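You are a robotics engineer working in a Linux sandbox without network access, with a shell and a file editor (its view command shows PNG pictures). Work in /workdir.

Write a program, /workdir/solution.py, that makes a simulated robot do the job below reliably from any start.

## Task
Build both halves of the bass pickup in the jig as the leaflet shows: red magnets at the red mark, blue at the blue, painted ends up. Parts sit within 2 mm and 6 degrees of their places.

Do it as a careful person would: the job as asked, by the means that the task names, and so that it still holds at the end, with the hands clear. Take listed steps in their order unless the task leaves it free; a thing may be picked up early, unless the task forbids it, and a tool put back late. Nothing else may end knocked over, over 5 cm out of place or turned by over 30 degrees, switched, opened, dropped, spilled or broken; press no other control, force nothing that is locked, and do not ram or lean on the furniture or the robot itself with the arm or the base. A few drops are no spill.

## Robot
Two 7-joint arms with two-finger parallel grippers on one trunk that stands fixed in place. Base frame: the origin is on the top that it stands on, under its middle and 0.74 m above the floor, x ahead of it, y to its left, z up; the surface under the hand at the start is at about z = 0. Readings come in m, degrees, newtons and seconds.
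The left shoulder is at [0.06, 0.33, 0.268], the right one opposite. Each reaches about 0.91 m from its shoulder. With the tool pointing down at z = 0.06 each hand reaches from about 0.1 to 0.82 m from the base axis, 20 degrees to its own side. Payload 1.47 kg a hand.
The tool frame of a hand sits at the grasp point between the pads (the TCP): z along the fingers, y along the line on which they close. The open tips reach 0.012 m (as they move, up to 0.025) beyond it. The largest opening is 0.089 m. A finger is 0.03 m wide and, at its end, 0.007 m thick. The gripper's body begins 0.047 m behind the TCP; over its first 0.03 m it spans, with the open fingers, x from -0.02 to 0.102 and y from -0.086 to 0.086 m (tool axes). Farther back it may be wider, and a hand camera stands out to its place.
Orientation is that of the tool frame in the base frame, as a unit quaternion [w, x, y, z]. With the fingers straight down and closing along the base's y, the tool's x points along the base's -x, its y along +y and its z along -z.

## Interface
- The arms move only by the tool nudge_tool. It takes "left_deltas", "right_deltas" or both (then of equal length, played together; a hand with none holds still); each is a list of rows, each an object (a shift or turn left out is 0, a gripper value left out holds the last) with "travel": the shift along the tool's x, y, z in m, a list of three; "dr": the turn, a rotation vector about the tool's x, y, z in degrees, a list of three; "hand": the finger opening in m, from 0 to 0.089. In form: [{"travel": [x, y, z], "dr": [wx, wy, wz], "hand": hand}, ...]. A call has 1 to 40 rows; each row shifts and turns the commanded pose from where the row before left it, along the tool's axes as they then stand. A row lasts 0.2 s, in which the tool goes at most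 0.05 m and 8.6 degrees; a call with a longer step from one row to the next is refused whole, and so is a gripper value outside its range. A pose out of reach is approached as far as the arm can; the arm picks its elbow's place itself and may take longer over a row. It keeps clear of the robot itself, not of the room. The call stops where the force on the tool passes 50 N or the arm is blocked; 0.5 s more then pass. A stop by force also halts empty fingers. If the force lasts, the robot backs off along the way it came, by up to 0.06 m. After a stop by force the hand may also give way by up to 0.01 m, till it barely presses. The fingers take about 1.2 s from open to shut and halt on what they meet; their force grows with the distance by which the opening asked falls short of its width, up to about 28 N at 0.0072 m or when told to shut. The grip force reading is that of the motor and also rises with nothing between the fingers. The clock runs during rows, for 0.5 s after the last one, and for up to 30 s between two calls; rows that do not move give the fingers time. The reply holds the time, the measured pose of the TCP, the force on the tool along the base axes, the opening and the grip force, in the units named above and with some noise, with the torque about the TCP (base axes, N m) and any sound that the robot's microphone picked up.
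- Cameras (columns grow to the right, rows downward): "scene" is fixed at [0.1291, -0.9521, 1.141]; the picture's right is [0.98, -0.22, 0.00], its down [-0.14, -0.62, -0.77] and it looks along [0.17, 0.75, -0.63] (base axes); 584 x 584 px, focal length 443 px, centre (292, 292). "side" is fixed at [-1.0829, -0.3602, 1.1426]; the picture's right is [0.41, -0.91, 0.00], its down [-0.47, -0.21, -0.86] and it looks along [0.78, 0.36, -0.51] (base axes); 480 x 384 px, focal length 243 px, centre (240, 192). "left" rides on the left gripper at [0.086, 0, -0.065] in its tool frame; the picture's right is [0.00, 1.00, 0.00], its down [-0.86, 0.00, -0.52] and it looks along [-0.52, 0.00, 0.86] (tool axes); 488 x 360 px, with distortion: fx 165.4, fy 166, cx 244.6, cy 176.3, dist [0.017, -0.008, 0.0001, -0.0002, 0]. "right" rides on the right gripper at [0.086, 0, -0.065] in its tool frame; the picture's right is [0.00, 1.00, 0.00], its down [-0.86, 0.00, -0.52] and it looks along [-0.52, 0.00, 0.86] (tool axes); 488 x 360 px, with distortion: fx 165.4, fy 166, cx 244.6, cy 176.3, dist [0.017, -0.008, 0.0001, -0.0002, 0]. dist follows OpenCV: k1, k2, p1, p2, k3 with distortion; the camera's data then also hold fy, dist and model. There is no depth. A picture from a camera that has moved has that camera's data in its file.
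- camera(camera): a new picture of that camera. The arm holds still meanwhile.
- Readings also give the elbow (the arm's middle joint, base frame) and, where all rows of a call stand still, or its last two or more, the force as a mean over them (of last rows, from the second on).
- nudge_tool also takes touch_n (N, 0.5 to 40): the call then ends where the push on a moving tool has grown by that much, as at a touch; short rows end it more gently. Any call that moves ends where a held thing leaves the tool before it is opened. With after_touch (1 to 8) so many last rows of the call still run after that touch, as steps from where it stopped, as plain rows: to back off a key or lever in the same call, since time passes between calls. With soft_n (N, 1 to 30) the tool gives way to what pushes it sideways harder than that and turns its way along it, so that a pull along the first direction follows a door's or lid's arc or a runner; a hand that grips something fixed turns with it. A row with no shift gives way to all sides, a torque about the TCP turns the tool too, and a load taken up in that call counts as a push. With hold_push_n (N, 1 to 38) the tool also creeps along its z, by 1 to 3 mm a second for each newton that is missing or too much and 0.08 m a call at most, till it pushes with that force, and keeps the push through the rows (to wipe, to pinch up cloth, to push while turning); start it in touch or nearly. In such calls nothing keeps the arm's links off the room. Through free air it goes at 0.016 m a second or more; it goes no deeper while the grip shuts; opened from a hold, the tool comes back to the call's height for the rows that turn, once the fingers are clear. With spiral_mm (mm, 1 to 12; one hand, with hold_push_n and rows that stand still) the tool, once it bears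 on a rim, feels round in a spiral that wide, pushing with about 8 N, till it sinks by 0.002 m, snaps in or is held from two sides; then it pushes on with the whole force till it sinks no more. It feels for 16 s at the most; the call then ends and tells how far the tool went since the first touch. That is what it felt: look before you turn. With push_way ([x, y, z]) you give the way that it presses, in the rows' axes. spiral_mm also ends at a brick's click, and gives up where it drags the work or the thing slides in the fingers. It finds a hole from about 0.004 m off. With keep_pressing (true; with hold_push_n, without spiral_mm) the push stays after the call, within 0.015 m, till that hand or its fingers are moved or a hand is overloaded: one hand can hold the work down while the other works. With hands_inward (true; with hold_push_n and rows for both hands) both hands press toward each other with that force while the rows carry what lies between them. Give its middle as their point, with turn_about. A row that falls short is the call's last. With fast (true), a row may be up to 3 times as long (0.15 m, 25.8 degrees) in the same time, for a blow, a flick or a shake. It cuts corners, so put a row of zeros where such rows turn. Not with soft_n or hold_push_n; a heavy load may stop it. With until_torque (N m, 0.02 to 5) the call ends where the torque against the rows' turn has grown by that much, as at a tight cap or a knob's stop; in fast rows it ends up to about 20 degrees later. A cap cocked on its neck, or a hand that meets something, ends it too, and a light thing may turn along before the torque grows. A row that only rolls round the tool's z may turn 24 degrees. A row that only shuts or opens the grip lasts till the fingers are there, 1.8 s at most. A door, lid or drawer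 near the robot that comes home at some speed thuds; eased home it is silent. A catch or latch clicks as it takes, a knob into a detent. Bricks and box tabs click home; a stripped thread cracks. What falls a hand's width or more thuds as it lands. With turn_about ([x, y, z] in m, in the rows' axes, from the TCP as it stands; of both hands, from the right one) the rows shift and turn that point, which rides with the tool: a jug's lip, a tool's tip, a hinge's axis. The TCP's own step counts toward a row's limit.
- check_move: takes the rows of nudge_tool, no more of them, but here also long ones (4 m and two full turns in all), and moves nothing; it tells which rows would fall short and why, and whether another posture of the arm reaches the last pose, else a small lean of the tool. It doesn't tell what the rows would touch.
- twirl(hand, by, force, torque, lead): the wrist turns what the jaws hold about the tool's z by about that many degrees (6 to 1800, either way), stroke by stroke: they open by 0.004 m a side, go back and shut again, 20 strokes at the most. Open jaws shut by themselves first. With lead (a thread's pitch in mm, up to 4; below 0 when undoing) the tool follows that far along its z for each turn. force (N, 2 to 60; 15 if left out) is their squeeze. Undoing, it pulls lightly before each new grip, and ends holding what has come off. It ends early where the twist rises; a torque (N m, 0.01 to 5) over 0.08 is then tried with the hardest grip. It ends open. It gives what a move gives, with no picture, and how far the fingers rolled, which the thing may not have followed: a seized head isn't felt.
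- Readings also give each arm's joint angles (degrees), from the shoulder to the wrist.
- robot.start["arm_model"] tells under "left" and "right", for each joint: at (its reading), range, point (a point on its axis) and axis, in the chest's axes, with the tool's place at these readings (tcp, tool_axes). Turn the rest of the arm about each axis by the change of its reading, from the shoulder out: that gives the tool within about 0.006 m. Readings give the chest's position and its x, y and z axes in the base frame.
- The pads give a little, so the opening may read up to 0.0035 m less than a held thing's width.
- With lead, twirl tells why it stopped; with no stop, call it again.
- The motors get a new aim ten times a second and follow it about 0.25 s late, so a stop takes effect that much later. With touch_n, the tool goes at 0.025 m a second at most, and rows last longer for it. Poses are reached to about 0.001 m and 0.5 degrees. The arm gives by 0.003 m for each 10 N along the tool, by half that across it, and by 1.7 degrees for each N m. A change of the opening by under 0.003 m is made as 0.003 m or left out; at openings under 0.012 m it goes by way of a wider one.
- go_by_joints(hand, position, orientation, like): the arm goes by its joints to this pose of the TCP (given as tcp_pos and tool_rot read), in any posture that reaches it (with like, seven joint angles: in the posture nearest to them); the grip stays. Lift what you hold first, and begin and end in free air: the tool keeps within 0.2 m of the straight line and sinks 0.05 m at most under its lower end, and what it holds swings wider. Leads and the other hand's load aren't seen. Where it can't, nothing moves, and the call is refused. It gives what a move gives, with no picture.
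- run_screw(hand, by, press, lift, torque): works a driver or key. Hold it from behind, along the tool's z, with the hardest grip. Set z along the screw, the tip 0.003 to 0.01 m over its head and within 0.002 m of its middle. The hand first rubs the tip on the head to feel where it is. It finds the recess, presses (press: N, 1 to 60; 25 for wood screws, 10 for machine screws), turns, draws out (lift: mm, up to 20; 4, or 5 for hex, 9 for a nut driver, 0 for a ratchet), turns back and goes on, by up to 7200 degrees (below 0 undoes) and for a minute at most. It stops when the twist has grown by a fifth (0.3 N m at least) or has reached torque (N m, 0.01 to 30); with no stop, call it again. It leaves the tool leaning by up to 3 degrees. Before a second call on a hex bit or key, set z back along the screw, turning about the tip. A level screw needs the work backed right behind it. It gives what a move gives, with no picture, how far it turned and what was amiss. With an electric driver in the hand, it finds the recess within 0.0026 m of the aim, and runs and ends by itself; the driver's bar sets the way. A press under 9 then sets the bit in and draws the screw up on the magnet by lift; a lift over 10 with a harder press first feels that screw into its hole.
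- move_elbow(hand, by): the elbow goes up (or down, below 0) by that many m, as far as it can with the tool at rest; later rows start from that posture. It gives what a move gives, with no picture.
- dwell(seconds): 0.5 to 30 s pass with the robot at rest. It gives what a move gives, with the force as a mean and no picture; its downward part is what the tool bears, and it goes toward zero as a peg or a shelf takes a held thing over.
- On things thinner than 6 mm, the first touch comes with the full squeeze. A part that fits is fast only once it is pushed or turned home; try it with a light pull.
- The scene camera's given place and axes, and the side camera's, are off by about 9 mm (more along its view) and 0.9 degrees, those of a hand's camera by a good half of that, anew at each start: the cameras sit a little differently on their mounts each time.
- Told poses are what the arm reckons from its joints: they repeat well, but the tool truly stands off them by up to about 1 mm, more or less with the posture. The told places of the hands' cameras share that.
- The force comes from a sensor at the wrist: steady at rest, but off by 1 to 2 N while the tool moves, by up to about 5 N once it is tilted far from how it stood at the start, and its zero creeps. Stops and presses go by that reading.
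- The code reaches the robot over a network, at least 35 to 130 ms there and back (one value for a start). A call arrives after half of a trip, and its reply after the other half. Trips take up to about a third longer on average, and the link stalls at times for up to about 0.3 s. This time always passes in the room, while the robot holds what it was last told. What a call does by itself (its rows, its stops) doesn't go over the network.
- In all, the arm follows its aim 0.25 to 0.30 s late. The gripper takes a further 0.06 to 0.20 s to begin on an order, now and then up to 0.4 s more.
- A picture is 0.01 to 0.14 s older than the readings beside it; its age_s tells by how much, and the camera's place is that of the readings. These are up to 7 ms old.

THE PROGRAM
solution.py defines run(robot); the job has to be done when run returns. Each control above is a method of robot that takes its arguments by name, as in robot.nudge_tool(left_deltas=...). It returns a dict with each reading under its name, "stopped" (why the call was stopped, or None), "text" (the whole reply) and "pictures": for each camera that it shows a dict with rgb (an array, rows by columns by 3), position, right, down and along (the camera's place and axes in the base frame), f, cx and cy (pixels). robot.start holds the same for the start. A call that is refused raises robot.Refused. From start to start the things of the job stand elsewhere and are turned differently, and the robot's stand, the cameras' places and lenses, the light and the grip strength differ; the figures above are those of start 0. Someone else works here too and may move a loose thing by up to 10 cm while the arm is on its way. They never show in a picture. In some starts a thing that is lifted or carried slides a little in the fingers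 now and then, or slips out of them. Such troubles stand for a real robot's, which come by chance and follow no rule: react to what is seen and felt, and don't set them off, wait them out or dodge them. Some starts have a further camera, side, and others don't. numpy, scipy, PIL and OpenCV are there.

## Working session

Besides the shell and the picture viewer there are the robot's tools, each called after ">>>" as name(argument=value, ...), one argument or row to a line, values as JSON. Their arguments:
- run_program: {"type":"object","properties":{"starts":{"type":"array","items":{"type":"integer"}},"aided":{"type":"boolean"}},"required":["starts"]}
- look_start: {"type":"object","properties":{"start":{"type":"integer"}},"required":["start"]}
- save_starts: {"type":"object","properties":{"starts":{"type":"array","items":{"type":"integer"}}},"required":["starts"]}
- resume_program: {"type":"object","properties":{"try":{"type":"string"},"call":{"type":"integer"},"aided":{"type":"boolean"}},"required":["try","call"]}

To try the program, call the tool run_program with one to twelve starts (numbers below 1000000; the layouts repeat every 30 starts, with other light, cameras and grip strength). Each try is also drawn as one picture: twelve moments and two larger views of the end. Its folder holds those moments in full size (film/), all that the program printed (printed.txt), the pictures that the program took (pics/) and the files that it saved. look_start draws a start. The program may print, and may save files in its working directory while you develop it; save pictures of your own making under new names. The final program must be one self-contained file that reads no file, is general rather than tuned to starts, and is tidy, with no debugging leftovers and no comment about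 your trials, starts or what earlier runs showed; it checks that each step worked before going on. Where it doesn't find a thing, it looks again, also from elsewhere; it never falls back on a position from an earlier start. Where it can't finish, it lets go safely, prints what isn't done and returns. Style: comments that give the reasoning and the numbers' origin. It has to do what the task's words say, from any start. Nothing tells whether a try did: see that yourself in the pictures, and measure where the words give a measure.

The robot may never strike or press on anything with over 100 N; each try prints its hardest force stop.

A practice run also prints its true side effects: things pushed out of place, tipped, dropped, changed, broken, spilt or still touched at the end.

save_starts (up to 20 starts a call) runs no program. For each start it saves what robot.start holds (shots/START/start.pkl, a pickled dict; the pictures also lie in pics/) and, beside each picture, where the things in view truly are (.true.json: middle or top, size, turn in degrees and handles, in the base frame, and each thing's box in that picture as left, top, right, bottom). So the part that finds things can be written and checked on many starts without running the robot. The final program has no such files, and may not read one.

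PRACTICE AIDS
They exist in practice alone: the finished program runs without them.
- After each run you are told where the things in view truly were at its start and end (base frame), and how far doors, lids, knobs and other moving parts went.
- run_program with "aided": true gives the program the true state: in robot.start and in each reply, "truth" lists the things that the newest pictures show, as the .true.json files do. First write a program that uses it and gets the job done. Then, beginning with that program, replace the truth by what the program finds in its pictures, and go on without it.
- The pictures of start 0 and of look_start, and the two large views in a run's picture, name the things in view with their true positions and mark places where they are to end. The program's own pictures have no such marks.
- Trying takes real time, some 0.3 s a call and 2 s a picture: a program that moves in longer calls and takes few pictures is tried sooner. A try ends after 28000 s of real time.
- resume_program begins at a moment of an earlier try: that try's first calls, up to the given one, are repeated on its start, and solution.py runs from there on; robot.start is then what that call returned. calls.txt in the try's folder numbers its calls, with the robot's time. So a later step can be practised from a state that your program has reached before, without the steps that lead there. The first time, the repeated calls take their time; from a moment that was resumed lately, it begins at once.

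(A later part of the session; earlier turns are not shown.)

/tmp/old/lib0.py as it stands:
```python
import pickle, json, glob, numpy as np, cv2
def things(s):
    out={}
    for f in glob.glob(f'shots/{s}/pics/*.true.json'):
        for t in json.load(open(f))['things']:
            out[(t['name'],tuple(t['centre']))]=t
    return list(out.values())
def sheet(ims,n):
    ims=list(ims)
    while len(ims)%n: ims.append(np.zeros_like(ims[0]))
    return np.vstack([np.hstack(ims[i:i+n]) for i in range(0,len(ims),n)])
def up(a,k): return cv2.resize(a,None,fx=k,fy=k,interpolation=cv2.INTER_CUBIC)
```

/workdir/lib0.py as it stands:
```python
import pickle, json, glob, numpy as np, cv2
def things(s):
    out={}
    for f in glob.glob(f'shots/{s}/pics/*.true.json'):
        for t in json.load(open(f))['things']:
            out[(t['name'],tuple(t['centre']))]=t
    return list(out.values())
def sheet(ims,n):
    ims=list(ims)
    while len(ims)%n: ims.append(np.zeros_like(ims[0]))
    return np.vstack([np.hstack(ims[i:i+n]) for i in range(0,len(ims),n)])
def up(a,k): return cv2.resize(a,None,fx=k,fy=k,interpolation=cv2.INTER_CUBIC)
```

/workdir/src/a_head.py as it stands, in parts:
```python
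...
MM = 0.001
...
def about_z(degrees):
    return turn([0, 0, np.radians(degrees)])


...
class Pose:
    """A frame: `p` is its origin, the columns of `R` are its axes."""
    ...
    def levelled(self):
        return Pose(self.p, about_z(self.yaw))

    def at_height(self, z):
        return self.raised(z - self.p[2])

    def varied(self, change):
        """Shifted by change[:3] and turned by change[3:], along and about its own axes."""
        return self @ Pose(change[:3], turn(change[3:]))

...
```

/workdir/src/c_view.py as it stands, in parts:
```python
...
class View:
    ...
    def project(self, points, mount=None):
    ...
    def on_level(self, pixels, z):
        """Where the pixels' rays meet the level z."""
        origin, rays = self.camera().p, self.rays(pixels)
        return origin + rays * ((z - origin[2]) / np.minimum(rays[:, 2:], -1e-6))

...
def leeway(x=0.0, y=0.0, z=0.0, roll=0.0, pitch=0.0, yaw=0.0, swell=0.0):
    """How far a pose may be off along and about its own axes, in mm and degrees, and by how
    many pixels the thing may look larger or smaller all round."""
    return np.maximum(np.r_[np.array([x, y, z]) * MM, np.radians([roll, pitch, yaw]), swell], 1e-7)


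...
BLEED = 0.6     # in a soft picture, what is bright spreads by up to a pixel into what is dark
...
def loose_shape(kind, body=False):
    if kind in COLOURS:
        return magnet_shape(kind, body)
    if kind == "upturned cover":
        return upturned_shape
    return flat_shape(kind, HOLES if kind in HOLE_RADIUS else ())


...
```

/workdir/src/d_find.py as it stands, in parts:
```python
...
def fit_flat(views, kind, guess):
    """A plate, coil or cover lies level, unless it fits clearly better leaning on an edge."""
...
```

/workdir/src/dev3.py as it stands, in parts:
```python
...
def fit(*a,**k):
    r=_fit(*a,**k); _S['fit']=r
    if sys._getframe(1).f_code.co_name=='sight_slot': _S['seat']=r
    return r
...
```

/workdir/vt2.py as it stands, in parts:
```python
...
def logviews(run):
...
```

>>> run_program(
  starts=[91,81,83],
  aided=true,
)

```text
start 91: the program ran to its end; ended at 241 s after 202 calls; force stops 0; side effects: none; picture: runs/060_start91/film.png
truly, at the start (base frame, m): pickup jig middle [0.221, -0.093, 0.012], turned -36.0 degrees; brass base plate middle [0.209, 0.18, 0.017], turned -87.0 degrees; wound coil middle [0.272, 0.154, 0.016], turned -90.0 degrees; pickup cover middle [0.248, 0.296, 0.007], turned 132.0 degrees; north pole magnet middle [0.19, -0.27, 0.004], turned -82.0 degrees; north pole magnet middle [0.234, -0.284, 0.022], turned -90.0 degrees; north pole magnet middle [0.286, -0.316, 0.022], turned -90.0 degrees; north pole magnet middle [0.315, -0.307, 0.01], turned -3.0 degrees; brass base plate middle [0.209, 0.09, 0.017], turned -92.0 degrees; wound coil middle [0.343, 0.164, 0.016], turned 10.0 degrees; pickup cover middle [0.337, 0.09, 0.015], turned -96.0 degrees; south pole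 magnet middle [0.286, -0.252, 0.022], turned -90.0 degrees; south pole magnet middle [0.314, -0.256, 0.01], turned 72.0 degrees; south pole magnet middle [0.234, -0.316, 0.022], turned -90.0 degrees; south pole magnet middle [0.234, -0.348, 0.022], turned -90.0 degrees; pickup leaflet middle [0.497, -0.086, 0.133], turned -89.0 degrees
truly, at the end (base frame, m): pickup jig middle [0.221, -0.093, 0.012], turned -36.0 degrees; brass base plate middle [0.24, -0.134, 0.019], turned -36.0 degrees; wound coil middle [0.272, 0.154, 0.016], turned -90.0 degrees; pickup cover middle [0.248, 0.296, 0.007], turned 132.0 degrees; north pole magnet middle [0.19, -0.27, 0.004], turned -82.0 degrees; north pole magnet middle [0.234, -0.284, 0.022], turned -90.0 degrees; north pole magnet middle [0.286, -0.316, 0.022], turned -90.0 degrees; north pole magnet middle [0.315, -0.307, 0.01], turned -3.0 degrees; brass base plate middle [0.202, -0.052, 0.019], turned -36.0 degrees; wound coil middle [0.343, 0.164, 0.016], turned 10.0 degrees; pickup cover middle [0.337, 0.09, 0.015], turned -96.0 degrees; south pole magnet middle [0.286, -0.252, 0.022], turned -90.0 degrees; south pole magnet middle [0.314, -0.256, 0.01], turned 72.0 degrees; south pole magnet middle [0.234, -0.316, 0.022], turned -90.0 degrees; south pole magnet middle [0.234, -0.348, 0.022], turned -90.0 degrees; magnet stand middle [0.26, -0.3, 0.009], turned -90.0 degrees
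the fingers did not get hold of a plate; looking again
    part [208.2, 90.3, 18.1] yaw -92.1 tilt 0.0 m 1.00 s 1.00 TRUE d [-0.8, 0.3, 0.1] yaw -92.0 tilt 0
    OFFSET -2.8 0 0
    seated a plate at the red mark False off [-1.6, -0.1, 2.3] yaw 0.6 tilt 2.5 m 0.94 s 1.00 TRUE d [-0.9, -0.2, -0.9] yaw -36.0 tilt 5
    rub [5.5, -2.4, 0.0] p [203.4, -52.5, 43.9] f [-1.5, 0.3, 2.7] w 0.0 None
    seated a plate at the red mark True off [0.6, -0.2, 0.3] yaw 0.2 tilt 1.2 m 1.00 s 1.00 TRUE d [-0.9, 0.3, 0.5] yaw -36.0 tilt 0
    part [208.3, 175.5, 23.2] yaw -87.4 tilt 0.0 m 0.77 s 1.00 TRUE d [-0.7, -4.5, 5.2] yaw -87.0 tilt 0
  !! close_on the fingers did not get hold of a plate
  !! take the fingers did not get hold of a plate
    seated a plate at the red mark True off [0.4, -0.2, -0.1] yaw -0.1 tilt 2.0 m 0.94 s 1.00 TRUE d [-0.4, -0.2, -0.4] yaw -36.0 tilt 0
    part [208.9, 179.4, 18.0] yaw 92.6 tilt 0.0 m 1.00 s 1.00 TRUE d [-0.1, -0.6, -0.0] yaw -87.0 tilt 0
    OFFSET 2.6 0 0
    seated a plate at the blue mark True off [-0.9, -0.5, -0.4] yaw 0.3 tilt 2.0 m 0.92 s 1.00 TRUE d [-0.9, -0.5, -0.1] yaw -36.0 tilt 0
    seated a plate at the blue mark True off [-0.9, -0.5, -0.4] yaw 0.3 tilt 2.0 m 0.92 s 1.00 TRUE d [-0.9, -0.5, -0.1] yaw -36.0 tilt 0

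start 81: the program ran to its end; ended at 159 s after 149 calls; force stops 0; side effects: none; picture: runs/060_start81/film.png
truly, at the start (base frame, m): pickup jig middle [0.262, -0.194, 0.012], turned -6.0 degrees; brass base plate middle [0.209, 0.03, 0.017], turned -87.0 degrees; wound coil middle [0.25, 0.134, 0.008], turned 25.0 degrees; pickup cover middle [0.332, 0.096, 0.012], turned 54.0 degrees; north pole magnet middle [0.202, -0.376, 0.01], turned 103.0 degrees; brass base plate middle [0.209, -0.06, 0.017], turned -92.0 degrees; wound coil middle [0.273, -0.06, 0.016], turned -85.0 degrees; pickup cover middle [0.337, -0.06, 0.015], turned -96.0 degrees; south pole magnet middle [0.19, -0.465, 0.004], turned 87.0 degrees; pickup leaflet middle [0.485, -0.194, 0.133], turned -89.0 degrees; coil board middle [0.275, -0.015, 0.008], turned -90.0 degrees; screw carton middle [0.635, 0.105, 0.02], turned -96.0 degrees; power plug middle [0.417, 0.216, 0.009], turned -90.0 degrees; blue tour t-shirt middle [0.291, -0.787, 0.046], its own corners (two of the hem, then the upper outer ends) [[0.334, -0.688, 0.002], [0.315, -0.72, 0.002], [0.252, -0.69, 0.031], [0.265, -0.691, 0.004]], the middle of its top edge [0.27, -0.845, 0.079], 12% lying open; power lead middle [0.558, 0.236, 0.006]; power plug middle [0.417, 0.256, 0.009], turned -90.0 degrees
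truly, at the end (base frame, m): pickup jig middle [0.262, -0.194, 0.012], turned -6.0 degrees; brass base plate middle [0.299, -0.22, 0.019], turned -6.0 degrees; wound coil middle [0.25, 0.134, 0.008], turned 25.0 degrees; pickup cover middle [0.332, 0.096, 0.012], turned 55.0 degrees; north pole magnet middle [0.234, -0.402, 0.022], turned -90.0 degrees; north pole magnet middle [0.202, -0.376, 0.01], turned 103.0 degrees; north pole magnet middle [0.332, -0.477, 0.004], turned -91.0 degrees; brass base plate middle [0.225, -0.168, 0.019], turned -6.0 degrees; wound coil middle [0.273, -0.06, 0.016], turned -85.0 degrees; pickup cover middle [0.337, -0.06, 0.015], turned -96.0 degrees; south pole magnet middle [0.315, -0.424, 0.01], turned -6.0 degrees; south pole magnet middle [0.19, -0.465, 0.004], turned 87.0 degrees; south pole magnet middle [0.234, -0.498, 0.022], turned -90.0 degrees; pickup leaflet middle [0.485, -0.194, 0.133], turned -89.0 degrees; coil board middle [0.275, -0.015, 0.008], turned -90.0 degrees; magnet stand middle [0.26, -0.45, 0.009], turned -90.0 degrees
truly, parts that move: brown shipping carton back wall turns from 90 (shut) to 0 (open) degrees: 178 at the start, 178 to 178 on the way, 178 at the end; brown shipping carton left wall turns from 90 (shut) to 0 (open) degrees: 2 at the start, 2 to 2 on the way, 2 at the end
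    part [209.5, -59.9, 18.0] yaw -92.0 tilt 0.0 m 1.00 s 1.00 TRUE d [0.5, 0.1, -0.0] yaw -92.0 tilt 0
    OFFSET 0 -2.4 0
    seated a plate at the red mark False off [-0.1, -2.2, 3.0] yaw 1.9 tilt 8.4 m 0.93 s 1.00 TRUE d [0.3, -0.5, -0.9] yaw -4.0 tilt 11
    rub [0.5, 6.0, 0.0] p [225.1, -167.0, 44.7] f [-0.4, -1.0, 3.2] w 0.0 None
    seated a plate at the red mark True off [0.3, 0.2, 0.3] yaw -0.0 tilt 0.5 m 0.97 s 1.00 TRUE d [-0.5, 0.3, -0.2] yaw -6.0 tilt 0
    part [209.4, 30.1, 18.0] yaw -87.1 tilt 0.0 m 1.00 s 1.00 TRUE d [0.4, 0.1, -0.0] yaw -87.0 tilt 0
    OFFSET -3.5 1 0
    seated a plate at the blue mark True off [-0.1, 0.3, 0.1] yaw -0.2 tilt 0.6 m 0.98 s 1.00 TRUE d [0.3, 0.3, -0.1] yaw -6.0 tilt 0
    seated a plate at the blue mark True off [-0.1, 0.3, 0.1] yaw -0.2 tilt 0.6 m 0.98 s 1.00 TRUE d [0.3, 0.3, -0.1] yaw -6.0 tilt 0

start 83: the program ran to its end; ended at 191 s after 161 calls; force stops 0; side effects: none; picture: runs/060_start83/film.png
truly, at the start (base frame, m): pickup jig middle [0.215, -0.183, 0.012], turned -25.0 degrees; brass base plate middle [0.209, 0.08, 0.017], turned -87.0 degrees; wound coil middle [0.223, 0.18, 0.008], turned -24.0 degrees; pickup cover middle [0.306, 0.175, 0.007], turned 162.0 degrees; north pole magnet middle [0.234, -0.352, 0.022], turned -90.0 degrees; north pole magnet middle [0.234, -0.384, 0.022], turned -90.0 degrees; north pole magnet middle [0.286, -0.416, 0.022], turned -90.0 degrees; north pole magnet middle [0.313, -0.437, 0.01], turned 33.0 degrees; brass base plate middle [0.209, -0.01, 0.017], turned -92.0 degrees; wound coil middle [0.268, -0.039, 0.016], turned -131.0 degrees; pickup cover middle [0.337, -0.01, 0.015], turned -96.0 degrees; south pole magnet middle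 [0.314, -0.396, 0.01], turned -54.0 degrees; south pole magnet middle [0.266, -0.322, 0.01], turned -39.0 degrees; south pole magnet middle [0.251, -0.496, 0.004], turned -172.0 degrees; south pole magnet middle [0.234, -0.448, 0.022], turned -90.0 degrees; pickup leaflet middle [0.505, -0.185, 0.133], turned -88.0 degrees
truly, at the end (base frame, m): pickup jig middle [0.215, -0.183, 0.012], turned -25.0 degrees; brass base plate middle [0.242, -0.22, 0.019], turned -26.0 degrees; wound coil middle [0.223, 0.18, 0.008], turned -24.0 degrees; pickup cover middle [0.306, 0.175, 0.007], turned 162.0 degrees; north pole magnet middle [0.234, -0.352, 0.022], turned -90.0 degrees; north pole magnet middle [0.234, -0.384, 0.022], turned -90.0 degrees; north pole magnet middle [0.286, -0.416, 0.022], turned -90.0 degrees; north pole magnet middle [0.313, -0.437, 0.01], turned 33.0 degrees; brass base plate middle [0.188, -0.146, 0.019], turned -26.0 degrees; wound coil middle [0.268, -0.039, 0.016], turned -131.0 degrees; pickup cover middle [0.337, -0.01, 0.015], turned -96.0 degrees; south pole magnet middle [0.314, -0.396, 0.01], turned -54.0 degrees; south pole magnet middle [0.266, -0.322, 0.01], turned -39.0 degrees; south pole magnet middle [0.251, -0.496, 0.004], turned -172.0 degrees; south pole magnet middle [0.234, -0.448, 0.022], turned -90.0 degrees; pickup leaflet middle [0.505, -0.185, 0.133], turned -88.0 degrees
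    part [209.1, -10.1, 18.1] yaw -91.9 tilt 0.0 m 0.97 s 1.00 TRUE d [0.1, -0.1, 0.1] yaw -92.0 tilt 0
    OFFSET 2 2 0
    seated a plate at the red mark False off [2.5, 1.8, 4.7] yaw -0.5 tilt 7.7 m 0.96 s 1.00 TRUE d [0.7, -0.5, 0.1] yaw -26.0 tilt 10
    rub [-5.8, -1.6, 0.0] p [186.4, -147.5, 44.3] f [0.4, 1.9, 3.9] w 0.0 None
    seated a plate at the red mark True off [0.3, -0.3, 0.9] yaw -0.2 tilt 0.8 m 1.00 s 1.00 TRUE d [0.4, -0.5, 1.7] yaw -26.0 tilt 0
    part [209.2, 80.0, 18.1] yaw -87.0 tilt 0.0 m 1.00 s 1.00 TRUE d [0.2, -0.0, 0.1] yaw -87.0 tilt 0
    OFFSET -2.2 -1.5 4
    seated a plate at the blue mark False off [-0.8, -1.4, 2.9] yaw 3.6 tilt 3.8 m 0.99 s 1.00 TRUE d [0.6, -0.3, -0.1] yaw -22.0 tilt 6
    rub [5.4, 2.6, 0.0] p [243.7, -218.8, 44.6] f [-0.2, 1.4, 1.9] w 0.0 None
    seated a plate at the blue mark True off [-0.4, 0.6, 1.0] yaw 0.0 tilt 2.7 m 0.99 s 1.00 TRUE d [-0.0, 0.5, 1.0] yaw -26.0 tilt 0
```

```bash
cd /workdir; cut -c1-170 runs/060_start91/dbg.txt | sed -n 1,110p; ls runs/060_start91/pics | grep png | tr '\n' ' '; cat grid.py
```

```text
    POSTURE right [-132.0, 3.0, 0.0, 101.0, 0.0, 75.0, -62.0] [-118.0, 3.0, -14.0, 102.0, 1.0, 75.0, -62.0]
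    POSTURE left [42.0, 5.0, 0.0, 122.0, 11.0, 65.0, -144.0] [30.0, 5.0, 12.0, 122.0, 10.0, 65.0, -143.0]
  look #0 sweep t 8
  look #1 sweep t 11
  look #2 sweep t 14
  look #3 sweep t 17
  look #4 sweep t 27
  look #5 sweep t 29
  look #6 sweep t 31
  look #7 sweep t 33
  look #8 calibrate t 36
  look #9 calibrate t 40
  look #10 calibrate t 45
  cal right [-0.0, -5.8, 7.4] [ 0.35  0.65 -0.05] [220.7, -93.1, 18.0] yaw -36.2 tilt 0.0 m 1.00 s 1.00
    POSTURE right [-132.0, 3.0, 0.0, 101.0, 0.0, 75.0, -62.0] [-116.0, 3.0, -17.0, 101.0, 1.0, 76.0, -63.0]
  look #11 calibrate t 63
  look #12 calibrate t 68
  look #13 calibrate t 73
  cal left [-0.4, -2.2, -5.7] [-0.42  0.05 -0.22] [220.0, -92.4, 18.0] yaw -36.5 tilt 0.0 m 0.99 s 1.00
  done audit
  loose plate [208.4, 90.2, 17.6] yaw 87.5 tilt 0.0 m 0.84 s 1.00
  loose plate [211.7, 176.3, 26.4] yaw 91.2 tilt 7.7 m 0.82 s 1.00
  loose coil [342.5, 163.4, 23.9] yaw 9.8 tilt 0.0 m 0.86 s 1.00
  loose coil [271.7, 153.9, 23.9] yaw 89.7 tilt 0.0 m 0.84 s 1.00
  loose red [314.5, -307.2, 20.0] yaw -0.0 tilt 0.0 m 0.99 s -1.00
  loose red [285.5, -316.0, 32.0] yaw -0.0 tilt 0.0 m 0.97 s -1.00
  loose red [233.5, -283.9, 32.0] yaw -0.0 tilt 0.0 m 0.95 s -1.00
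  loose red [179.2, -271.2, 4.0] yaw 8.7 tilt 90.0 m 0.77 s 1.00
  loose blue [313.4, -256.2, 20.0] yaw -0.0 tilt 0.0 m 1.00 s -1.00
  loose blue [233.5, -347.7, 32.0] yaw -0.0 tilt 0.0 m 0.99 s -1.00
  loose blue [233.6, -315.9, 32.0] yaw -0.0 tilt 0.0 m 0.92 s -1.00
  loose blue [285.3, -252.0, 32.0] yaw 0.0 tilt 0.0 m 0.91 s -1.00
  loose cover [247.9, 295.7, 14.1] yaw 131.6 tilt 0.0 m 0.93 s 1.00
  loose cover [335.9, 89.6, 22.5] yaw 83.6 tilt 0.0 m 0.85 s 1.00
  done recover
PLAN a plate at the red mark  left plate cost 0.9 drawback 0.0 [208.4, 90.2, 17.6] yaw -92.5 tilt 0.0 real 179
  look #14 take t 108
    part [208.2, 90.3, 18.1] yaw -92.1 tilt 0.0 m 1.00 s 1.00 TRUE d [-0.8, 0.3, 0.1] yaw -92.0 tilt 0
    feel False short [-0.0, 0.0, 0.0] p [208.2, 90.3, 39.2] f [0.1, 0.0, -0.1] w 38.0
    grip p [208.2, 90.3, 39.2] f [0.0, 0.2, -0.1] w 26.1
    held [-0.0, 0.0, 21.1] yaw 180.0 tilt 0.0
  done take
    OFFSET -2.8 0 0
  look #15 _bad_try t 124
    load [0.8, -0.2, 20.9] yaw -179.6 tilt 0.4 m 0.93 blind TRUE d [-0.8, 0.8, 0.2] yaw -37.0 tilt 0
    jig [219.7, -92.5, 18.2] yaw -36.4 tilt 0.0 m 0.97 s 0.31
    settle miss [-0.1, -0.0, -0.3] 0.15
    feel True short [-0.3, -0.1, -5.2] p [199.4, -50.1, 45.8] f [-0.2, 0.2, 0.5] w 26.1
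    grip p [199.3, -50.2, 46.6] f [0.0, 0.0, -0.1] w 32.7
  look #16 inspect t 131
  look #17 inspect t 132
    jig [219.6, -92.6, 17.9] yaw -36.5 tilt 0.1 m 0.98 s 0.88
    seated a plate at the red mark False off [-1.6, -0.1, 2.3] yaw 0.6 tilt 2.5 m 0.94 s 1.00 TRUE d [-0.9, -0.2, -0.9] yaw -36.0 tilt 5
    grip p [244.1, -21.2, 89.9] f [0.1, 0.0, -0.1] w 0.0
    feel True short [0.1, -0.2, -5.2] p [197.9, -49.9, 48.3] f [0.2, 0.0, 0.3] w 0.0
    rub [5.5, -2.4, 0.0] p [203.4, -52.5, 43.9] f [-1.5, 0.3, 2.7] w 0.0 None
  look #18 inspect t 143
  look #19 inspect t 144
    jig [219.7, -92.6, 18.3] yaw -36.6 tilt 0.1 m 0.99 s 0.91
    seated a plate at the red mark True off [0.6, -0.2, 0.3] yaw 0.2 tilt 1.2 m 1.00 s 1.00 TRUE d [-0.9, 0.3, 0.5] yaw -36.0 tilt 0
  done seat
PLAN a plate at the blue mark  left plate cost 1.3 drawback 0.0 [211.7, 176.3, 26.4] yaw -88.8 tilt 7.7 real 339
  look #20 take t 154
    part [208.3, 175.5, 23.2] yaw -87.4 tilt 0.0 m 0.77 s 1.00 TRUE d [-0.7, -4.5, 5.2] yaw -87.0 tilt 0
    feel False short [0.0, -0.1, 0.1] p [208.2, 175.5, 44.2] f [-0.1, 0.0, -0.1] w 37.6
    grip p [208.2, 175.5, 44.2] f [-0.1, 0.0, -0.1] w 0.0
    grip p [208.2, 175.5, 44.2] f [-0.1, 0.0, -0.2] w 38.0
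  !! close_on the fingers did not get hold of a plate
  !! take the fingers did not get hold of a plate
  look #21 sweep t 169
  look #22 sweep t 171
  look #23 sweep t 174
  look #24 sweep t 176
    POSTURE left [-132.0, 3.0, 0.0, 101.0, 0.0, 75.0, -62.0] [-116.0, 3.0, -16.0, 102.0, 1.0, 75.0, -62.0]
  look #25 sweep t 185
  look #26 sweep t 188
  look #27 sweep t 190
  look #28 sweep t 192
  look #29 audit t 195
  look #30 audit t 196
    jig [220.6, -93.2, 17.8] yaw -36.3 tilt 0.0 m 1.00 s 1.00
    seated a plate at the red mark True off [0.4, -0.2, -0.1] yaw -0.1 tilt 2.0 m 0.94 s 1.00 TRUE d [-0.4, -0.2, -0.4] yaw -36.0 tilt 0
  done audit
  loose plate [208.6, 179.7, 18.0] yaw 92.7 tilt 0.0 m 0.93 s 1.00
  loose coil [342.2, 162.8, 23.9] yaw 10.0 tilt 0.0 m 0.91 s 0.90
  loose coil [271.2, 153.2, 23.8] yaw 90.3 tilt 0.0 m 0.85 s 1.00
  loose red [314.5, -307.2, 20.0] yaw 0.0 tilt 0.0 m 1.00 s -1.00
  loose red [285.7, -315.9, 32.0] yaw 0.0 tilt 0.0 m 1.00 s -1.00
  loose red [233.5, -283.8, 32.0] yaw 0.0 tilt 0.0 m 0.99 s -1.00
  loose red [179.3, -270.5, 4.0] yaw -8.9 tilt 90.0 m 0.58 s 1.00
  loose blue [285.4, -252.0, 32.0] yaw -0.0 tilt 0.0 m 1.00 s -1.00
  loose blue [313.5, -256.2, 20.0] yaw -0.0 tilt 0.0 m 0.99 s -1.00
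  loose blue [233.7, -348.1, 32.0] yaw -0.0 tilt 0.0 m 0.97 s -1.00
  loose blue [233.5, -315.6, 32.0] yaw -0.0 tilt 0.0 m 0.96 s -1.00
  loose cover [247.6, 295.4, 14.0] yaw 131.7 tilt 0.0 m 0.95 s 0.84
  loose cover [335.8, 89.1, 22.3] yaw 83.6 tilt 0.0 m 0.88 s 0.97
  done recover
PLAN a plate at the blue mark  right plate cost 0.7 drawback 0.0 [208.6, 179.7, 18.0] yaw 92.7 tilt 0.0 m 0.93 s 1.00 real 448
  look #31 take t 220
    part [208.9, 179.4, 18.0] yaw 92.6 tilt 0.0 m 1.00 s 1.00 TRUE d [-0.1, -0.6, -0.0] yaw -87.0 tilt 0
    feel False short [0.2, 0.2, 0.4] p [208.7, 179.2, 38.7] f [-0.2, 0.1, 0.0] w 37.6
    grip p [208.7, 179.3, 38.8] f [-0.3, 0.2, 0.3] w 26.1
    held [-0.2, 0.0, 20.7] yaw 180.0 tilt 0.0
  done take
    OFFSET 2.6 0 0
  look #32 _bad_try t 232
    load [0.7, 0.2, 20.5] yaw 179.5 tilt 0.4 m 0.88 blind TRUE d [-0.2, -0.3, 0.3] yaw -36.0 tilt 0
    jig [221.2, -93.2, 18.4] yaw -36.2 tilt 0.1 m 1.00 s 0.41
    settle miss [0.0, 0.2, 0.4] -0.10
    feel True short [-0.1, -0.5, -5.2] p [242.2, -135.0, 45.7] f [-0.4, 0.2, 0.5] w 26.1
000_left.png 000_right.png 000_scene.png 000_side.png 008_left.png 013_left.png 017_left.png 022_left.png 030_right.png 035_right.png 039_right.png 044_right.png 048_right.png 055_right.png 062_right.png 080_left.png 087_left.png 094_left.png 101_left.png 114_left.png 123_left.png 126_left.png 135_left.png 138_left.png 146_left.png 157_left.png 161_left.png 165_left.png 169_left.png 177_right.png 181_right.png 186_right.png 190_right.png 194_right.png 197_right.png 204_right.png 216_right.png 225_right.png 228_right.png import sys,glob,cv2,numpy as np
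r=sys.argv[2]; T=[]
for n in sys.argv[3:]:
    p=glob.glob(f'runs/{r}/pics/{int(n):03d}_*.png')[0]
    im=cv2.imread(p); cv2.putText(im,n,(5,22),0,.7,(0,255,255),2); T.append(im)
while len(T)%3: T.append(T[0]*0)
cv2.imwrite(sys.argv[1],np.vstack([np.hstack(T[i:i+3]) for i in range(0,len(T),3)]))
```

```bash
cd /workdir; cat t50.py; echo -----; cat t51.py t52.py t53.py | head -120; ls runs/*/log.pkl | wc -l; ls runs/*/log.pkl | tail -30 | tr '\n' ' '
```

```text
from vt3 import *
def calibrated(run):
    V=picviews(run,{'left':np.zeros(6),'right':np.zeros(6)})
    S=sweeps(V)[0]
    jig=[g for g in map(jig_in,S) if g][0].at_height(JIG_TOP)
    rest=[v for v in V if not v.survey][:6]
    for k in (0,3):
        arm=rest[k].arm
        views=[v for v in S if v.arm is arm and label_pixels(v) is not None]+rest[k:k+3]
        jig=calibrate_on(views,jig)
        print(arm.side,'mount',(arm.mount[:3]*1e3).round(1),np.degrees(arm.mount[3:]).round(2),'jig',jig.p.round(4),round(jig.match,2))
    return V,jig
def show(p): return 'p %s yaw %.1f tilt %.1f (roll %.1f pitch %.1f) match %.2f seen %.2f'%((p.p*1e3).round(1),p.yaw,p.tilt,np.degrees(p.R[2,1]),np.degrees(p.R[2,0]),p.match,getattr(p,'seen',0))
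if __name__=='__main__':
    V,jig=calibrated('051_start91')
    SW=sweeps(V); by={v.i:v for v in V}
    for S,n in zip(SW[:5],(100,153,203,278,333)):
        th=find_parts(S,'plate',2,lambda t:True)
        for t in th[:2]: print(' survey',show(t.pose))
        v=by[n]; print('pic',n,v.arm.side,'tool',(v.tool.p*1e3).round(1),'tilt',round(np.degrees(np.arccos(-v.tool.R[2,2])),1))
        t=min(th,key=lambda t:np.linalg.norm(t.pose.p[:2]-v.tool.p[:2]))
        p=fit_flat([v],'plate',t.pose); print('   close',show(p))
        for top in (.002,.010,.018):
            if abs(p.p[2]-top)<.0035: print('   snapped',show(fit([v],loose_shape('plate'),p.at_height(top),leeway(3,3,.5,0,0,4,BLEED))))
-----
from t50 import *
V,jig=calibrated('051_start91'); SW=sweeps(V)
b=find_board(SW[0]); print(ps(b)); print('board top', repr(Box('board',b).top), Box('board',b).top>BOARD_TOP)
print(' '.join('%d%s:%.0f'%(v.i,v.arm.side[0],v.tool.p[2]*1e3) for v in V if not v.survey and v.i<700))
from t50 import *
V,jig=calibrated('051_start91'); by={v.i:v for v in V}
ims=[]
for n in (233,288,343,398,250,305):
    v=by[n]
    for z in (0.016,):
        xs=np.arange(.16,.25,.00025); ys=np.arange(.05,.22,.00025)
        g=np.stack(np.meshgrid(xs,ys,[z]),-1)[:,:,0]
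        im=v.sample(v.project(g)).clip(0,255).astype(np.uint8)[...,::-1].copy()
        for x in np.arange(.16,.25,.01): cv2.line(im,(int((x-.16)/.00025),0),(int((x-.16)/.00025),8),(0,255,255),1)
        for y in np.arange(.05,.22,.01): cv2.line(im,(0,int((y-.05)/.00025)),(8,int((y-.05)/.00025)),(0,255,255),1)
        for cy,yaw in ((.18,93),(.09,88)):
            P=Pose([.2085,cy,z],about_z(yaw))
            for s in (-1,1):
                c=P(np.array([[s*.016+a*.003,b*.010,0] for a,b in((-1,-1),(1,-1),(1,1),(-1,1))]))
                cv2.polylines(im,[((c[:,:2]-[.16,.05])/.00025).round().astype(np.int32)],True,(255,0,255),1)
        cv2.putText(im,str(n),(15,25),0,.6,(0,255,255),2); ims.append(im)
cv2.imwrite('v/g2.png',np.hstack(ims[:5]))
# flat plates fallen around the risers: can the planner fetch them?
from vt import *
import sys
G=load(['a_head','b_arm','c_view','d_find','e_plan']); globals().update(G)
st=pickle.load(open('shots/0/start.pkl','rb'))
class RR: start=st
rng=np.random.default_rng(1); out={}
for n in range(90):
    bx,by=[(.275,.135),(.325,.185),(.325,-.015),(.275,-.015)][n%4]
    arms=[Arm(RR,'left'),Arm(RR,'right')]; B=Bench(arms)
    B.jig=Pose([bx-.03,by-.225,.018],about_z(rng.uniform(0,360))); B.board=Pose([bx,by,.008])
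    B.risers=[Pose([bx-.066,by+s*.045,.016],about_z(90))@Pose(e) for s in(1,-1) for e in RISERS]
    while 1:
        P=Pose([bx-.066+rng.uniform(-.03,.045),by+rng.uniform(-.08,.08),.010],about_z(rng.uniform(0,360)))
        f=Box('plate',P).filling(); d=min(Box('riser',r).distance(f).min() for r in B.risers)
        if 0<d<.008: break
    P.match=1; B.loose=[Thing('plate',P)]
    try:
        plan,sl=B.best_plan(B.slots[0],arms[0]); k=('direct' if sl else 'aside','end' if plan.grip.width>.04 else 'side',int(plan.cost//10)*10)
    except Setback: k='none'; print(ps(P) if 0 else (P.p-[bx,by,0]).round(3),round(P.yaw))
    out[k]=out.get(k,0)+1
print(out)
74
runs/027_start5/log.pkl runs/030_start0/log.pkl runs/030_start16/log.pkl runs/030_start46/log.pkl runs/030_start5/log.pkl runs/031_start10/log.pkl runs/031_start12/log.pkl runs/031_start19/log.pkl runs/032_start10/log.pkl runs/032_start12/log.pkl runs/032_start28/log.pkl runs/032_start34/log.pkl runs/033_start1/log.pkl runs/033_start28/log.pkl runs/033_start3/log.pkl runs/033_start47/log.pkl runs/037_start62/log.pkl runs/037_start64/log.pkl runs/037_start66/log.pkl runs/037_start67/log.pkl runs/037_start68/log.pkl runs/037_start69/log.pkl runs/040_start71/log.pkl runs/040_start83/log.pkl runs/040_start87/log.pkl runs/044_start83/log.pkl runs/047_start81/log.pkl runs/048_start81/log.pkl runs/049_start81/log.pkl runs/054_start91/log.pkl 
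```

```bash
cd /workdir; cat vt.py vt3.py | head -90; nproc
```

```text
from lib0 import *
import types
import numpy as np
np.set_printoptions(suppress=True,linewidth=200,precision=3)
def load(parts):
    g={}
    exec(compile(''.join(open(f'src/{p}.py').read() for p in parts),'sol','exec'),g); return g
class FA:
    def __init__(s,side): s.side=side; s.mount=np.zeros(6); s.eye=np.array([.086,0,-.065])
def views(path,g,arms=None):
    arms=arms or {a:FA(a) for a in('left','right')}; out=[]
    for tag,side,rep,o in pickle.load(open(path,'rb')):
        g['Arm'].read(arms[side],rep); v=g['View'](o['pictures'][side],arms[side]); v.tag=tag; v.truth=o.get('truth'); out.append(v)
    return out,arms
def ortho(v,pose,w,h,res=0.00025):
    x=np.arange(-w/2,w/2,res); y=np.arange(h/2,-h/2,-res); X,Y=np.meshgrid(x,y)
    P=pose(np.stack([X,Y,0*X],-1)); return np.clip(v.sample(v.project(P)),0,255).astype(np.uint8)[...,::-1].copy()
def draw(v,items,k=4,box=None,gain=1):
    im=up(np.clip(v.rgb*gain,0,255).astype(np.uint8)[...,::-1],k)
    for pose,shape in items:
        o=shape(pose.inv()(v.camera().p)); P=pose(o[:,:3]); vis=v.sees(P)
        for u,s in zip(v.project(P),vis):
            cv2.circle(im,tuple(np.round(((u+.5)*k-.5)*8).astype(int)),8,(0,255,0) if s else (255,0,255),-1,cv2.LINE_AA,3)
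    if box is not None: im=im[box[1]*k:box[3]*k,box[0]*k:box[2]*k]
    return im
from vt2 import *
import json,glob,os
_ref=logviews('040_start83')
def picviews(run,mounts,lo=1,hi=9999):
    out=[]; arms={}
    for side in('left','right'):
        r=[v for v in _ref if v.arm.side==side][-1]; a=FA(side); a.mount=mounts[side]; a.eye=r.arm.eye; a.C=r.tool.inv()@r.told; arms[side]=a
    for p in sorted(glob.glob(f'runs/{run}/pics/*.json'),key=lambda p:int(os.path.basename(p).split('_')[0])):
        n,side=os.path.basename(p)[:-5].split('_'); n=int(n)
        if not lo<=n<=hi or side not in arms: continue
        d=json.load(open(p)); d['rgb']=cv2.imread(p[:-4]+'png')[...,::-1]; a=arms[side]
        u,_,vt=np.linalg.svd(np.transpose([d[k] for k in('right','down','along')]))
        a.pose=Pose(d['position'],u@vt)@a.C.inv(); a.opening=.089 if a.pose.p[2]>.083 else .038
        v=View(d,a); v.i=n; v.run=run; v.survey=abs(a.pose.p[2]-.16)<.004; out.append(v)
    return out
def sweeps(V):
    S=[];cur=[]
    for v in V:
        if v.survey:
            cur.append(v)
            if len(cur)==8: S.append(cur); cur=[]
    return S
M83={s:[v for v in _ref if v.arm.side==s][-1].arm.mount for s in('left','right')}
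2
```

```bash
cd /workdir; cat vt2.py; cat > t54.py <<'E'
# close looks at plates, from survey guesses that are off in height: present rule against trying every resting height
from vt3 import *
import glob,sys
rng=np.random.default_rng(0)
shape=loose_shape('plate')
def old(view,guess):
    pose=fit_flat([view],'plate',guess)
    if pose.tilt<1:
        for top in (.002,.010,.018):
            if abs(pose.p[2]-top)<3.5*MM: pose=fit([view],shape,pose.at_height(top),leeway(3,3,.5,0,0,4,BLEED))
    return pose
def new(view,guess):
    pose=fit_flat([view],'plate',guess)
    cands=[]
    for top in (.002,.010,.018):
        r=fit([view],shape,Pose(view.on_level(view.project(pose.p),top)[0],pose.levelled().R),leeway(3,3,.5,0,0,4,BLEED))
        cands.append((r.match+.15*(pose.tilt<1 and abs(pose.p[2]-top)<3.5*MM),r))
    s,r=max(cands,key=lambda c:c[0])
    return r if s>pose.match+.05 else pose
E=[]
for path in sorted(glob.glob('runs/*/log.pkl'))[::-1]:
    run=path.split('/')[1]
    try: V=logviews(run)
    except Exception as e: continue
    for v in V:
        if v.tag!='take' or not getattr(v,'truth',None): continue
        T=[t for t in v.truth if 'plate' in t['name'] and np.hypot(*(np.array(t['centre'])-v.tool.p)[:2])<.02 and abs(t['centre'][2]-.017)<.001]
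        if not T or v.arm.opening>.045 and 0: continue
        t=T[0]; true=Pose(np.array(t['centre'])+[0,0,.001],about_z(t['yaw']))
        row=[]
        for dz in (0,8,-6):
            g=true.varied(np.r_[rng.normal(0,2,2)*MM,dz*MM,0,0,np.radians(rng.normal(0,2))])
            a,b=old(v,g),new(v,g); row.append((a.p[2]-true.p[2],b.p[2]-true.p[2],a.match,b.match))
        E.append(row); print(run,' | '.join('%.1f %.1f (%.2f %.2f)'%(r[0]*1e3,r[1]*1e3,r[2],r[3]) for r in row),flush=True)
    if len(E)>=30: break
E
timeout 560 python3 t54.py
```

```text
from vt import *
import sys,time
G=load(['a_head','b_arm','c_view','d_find','e_plan','f_job']); globals().update(G)
def ps(P): return '%s yaw %.1f tilt %.1f'%((P.p*1000).round(1).tolist(),P.yaw,P.tilt)+(' m %.2f s %.2f'%(P.match,getattr(P,'seen',-1)) if hasattr(P,'match') else '')
def logviews(run):
    out=[]
    for i,(tag,side,rep,o) in enumerate(pickle.load(open(f'runs/{run}/log.pkl','rb'))):
        a=FA(side); st=o['state']; a.mount=st['mount']; a.eye=st['eye']; Arm.read(a,rep)
        v=View(o['pictures'][side],a); v.tag=tag; v.truth=o.get('truth'); v.st=st; v.i=i; v.run=run
        v.jig=st['jig'] and Pose(*st['jig']); v.kind=st['load'] and st['load'][0]; v.held=st['load'] and Pose(*st['load'][1:])
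        v.coils={k:Pose(*c) for k,c in st['coils'].items()}
        out.append(v)
    return out
def crop(v,point,r=30,k=6,items=(),gain=1):
    u=v.project(np.array(point)).round().astype(int); u=np.clip(u,r,[488-r,360-r])
    im=draw(v,items,k,(u[0]-r,u[1]-r,u[0]+r,u[1]+r),gain)
    cv2.putText(im,'%s#%d'%(v.run[3:],v.i),(3,14),0,.45,(0,255,255),1); return im
def grid(ims,name,n=4,size=320):
    ims=[cv2.resize(i,(size,size)) for i in ims]
    while len(ims)%n: ims.append(np.zeros_like(ims[0]))
    cv2.imwrite(f'v/{name}.png',np.vstack([np.hstack(ims[i:i+n]) for i in range(0,len(ims),n)]))
040_start87 -0.0 -0.0 (0.98 0.98) | 0.0 -0.0 (0.98 0.98) | -0.0 -0.0 (0.98 0.98)
040_start87 0.1 0.1 (0.98 0.98) | -0.1 -0.1 (1.00 1.00) | 0.1 0.1 (0.98 0.98)
040_start83 0.1 0.1 (1.00 1.00) | 0.1 0.1 (1.00 1.00) | 0.1 0.1 (1.00 1.00)
040_start83 0.1 0.1 (1.00 1.00) | 0.1 0.1 (1.00 1.00) | 0.1 0.1 (1.00 1.00)
040_start71 0.0 0.0 (1.00 1.00) | -0.2 -0.2 (0.92 0.92) | 0.0 0.0 (1.00 1.00)
040_start71 0.2 0.2 (1.00 1.00) | 0.2 0.2 (1.00 1.00) | 0.2 0.2 (1.00 1.00)
037_start69 0.0 0.0 (1.00 1.00) | 0.0 0.0 (1.00 1.00) | 0.0 0.0 (1.00 1.00)
037_start69 0.1 0.1 (1.00 1.00) | 0.1 0.1 (1.00 1.00) | 0.1 0.1 (1.00 1.00)
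037_start68 0.0 0.0 (1.00 1.00) | 0.0 0.0 (1.00 1.00) | 0.0 0.0 (1.00 1.00)
037_start68 0.1 0.1 (1.00 0.98) | 0.1 0.1 (1.00 0.98) | 0.1 0.1 (0.98 0.98)
037_start67 0.1 0.1 (1.00 1.00) | 0.1 0.1 (1.00 1.00) | 0.1 0.1 (1.00 1.00)
037_start67 0.1 0.1 (1.00 1.00) | 0.1 0.1 (1.00 1.00) | 0.1 0.1 (1.00 1.00)
037_start66 0.0 0.0 (0.98 0.98) | 0.0 0.0 (0.98 0.98) | 0.0 0.0 (1.00 0.98)
037_start66 0.1 0.1 (1.00 1.00) | 0.1 0.1 (1.00 1.00) | 0.1 0.1 (1.00 1.00)
037_start64 0.1 0.1 (0.98 0.98) | 0.1 0.1 (0.98 0.98) | 0.1 0.1 (0.98 0.98)
037_start64 0.1 0.1 (1.00 1.00) | -0.0 -0.0 (0.87 0.87) | 0.1 0.1 (1.00 1.00)
037_start62 0.1 0.1 (1.00 1.00) | 0.0 0.0 (1.00 1.00) | 0.1 0.1 (1.00 1.00)
037_start62 -0.0 0.0 (1.00 1.00) | 0.0 0.0 (1.00 1.00) | -0.0 -0.0 (1.00 1.00)
037_start62 -0.0 -0.0 (1.00 1.00) | -0.0 -0.0 (1.00 1.00) | -0.0 -0.0 (1.00 1.00)
033_start47 0.2 0.2 (1.00 1.00) | 0.2 0.1 (1.00 1.00) | 0.2 0.2 (1.00 1.00)
033_start47 0.1 0.1 (1.00 1.00) | 0.1 0.1 (1.00 1.00) | 0.1 0.1 (1.00 1.00)
033_start47 0.1 0.0 (0.98 0.98) | 0.1 0.0 (0.98 0.98) | 0.1 0.0 (0.98 0.98)
033_start3 0.2 0.2 (1.00 1.00) | -0.1 -0.2 (0.87 0.85) | 0.2 0.2 (1.00 1.00)
033_start3 0.1 0.1 (0.97 0.97) | 0.1 0.1 (0.97 0.97) | 0.1 0.1 (0.97 0.97)
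033_start28 0.1 0.1 (1.00 1.00) | -0.1 -0.1 (0.93 0.93) | 0.1 0.1 (1.00 1.00)
033_start28 0.2 0.1 (1.00 1.00) | 0.2 0.1 (1.00 1.00) | 0.2 0.1 (1.00 1.00)
033_start1 0.1 0.0 (0.98 0.98) | -0.0 -0.1 (0.93 0.93) | 0.1 0.0 (0.98 0.98)
033_start1 0.0 0.0 (1.00 1.00) | 3.6 -0.0 (0.78 1.00) | 0.0 0.0 (1.00 1.00)
032_start28 -0.0 -0.0 (1.00 1.00) | -0.0 -0.0 (1.00 1.00) | -0.0 -0.0 (1.00 1.00)
032_start28 0.1 0.1 (0.98 0.98) | 0.1 0.1 (0.98 0.98) | 0.1 0.1 (0.98 0.98)
032_start28 0.2 0.2 (1.00 1.00) | 0.1 0.1 (1.00 0.88) | 0.2 0.2 (1.00 1.00)
```

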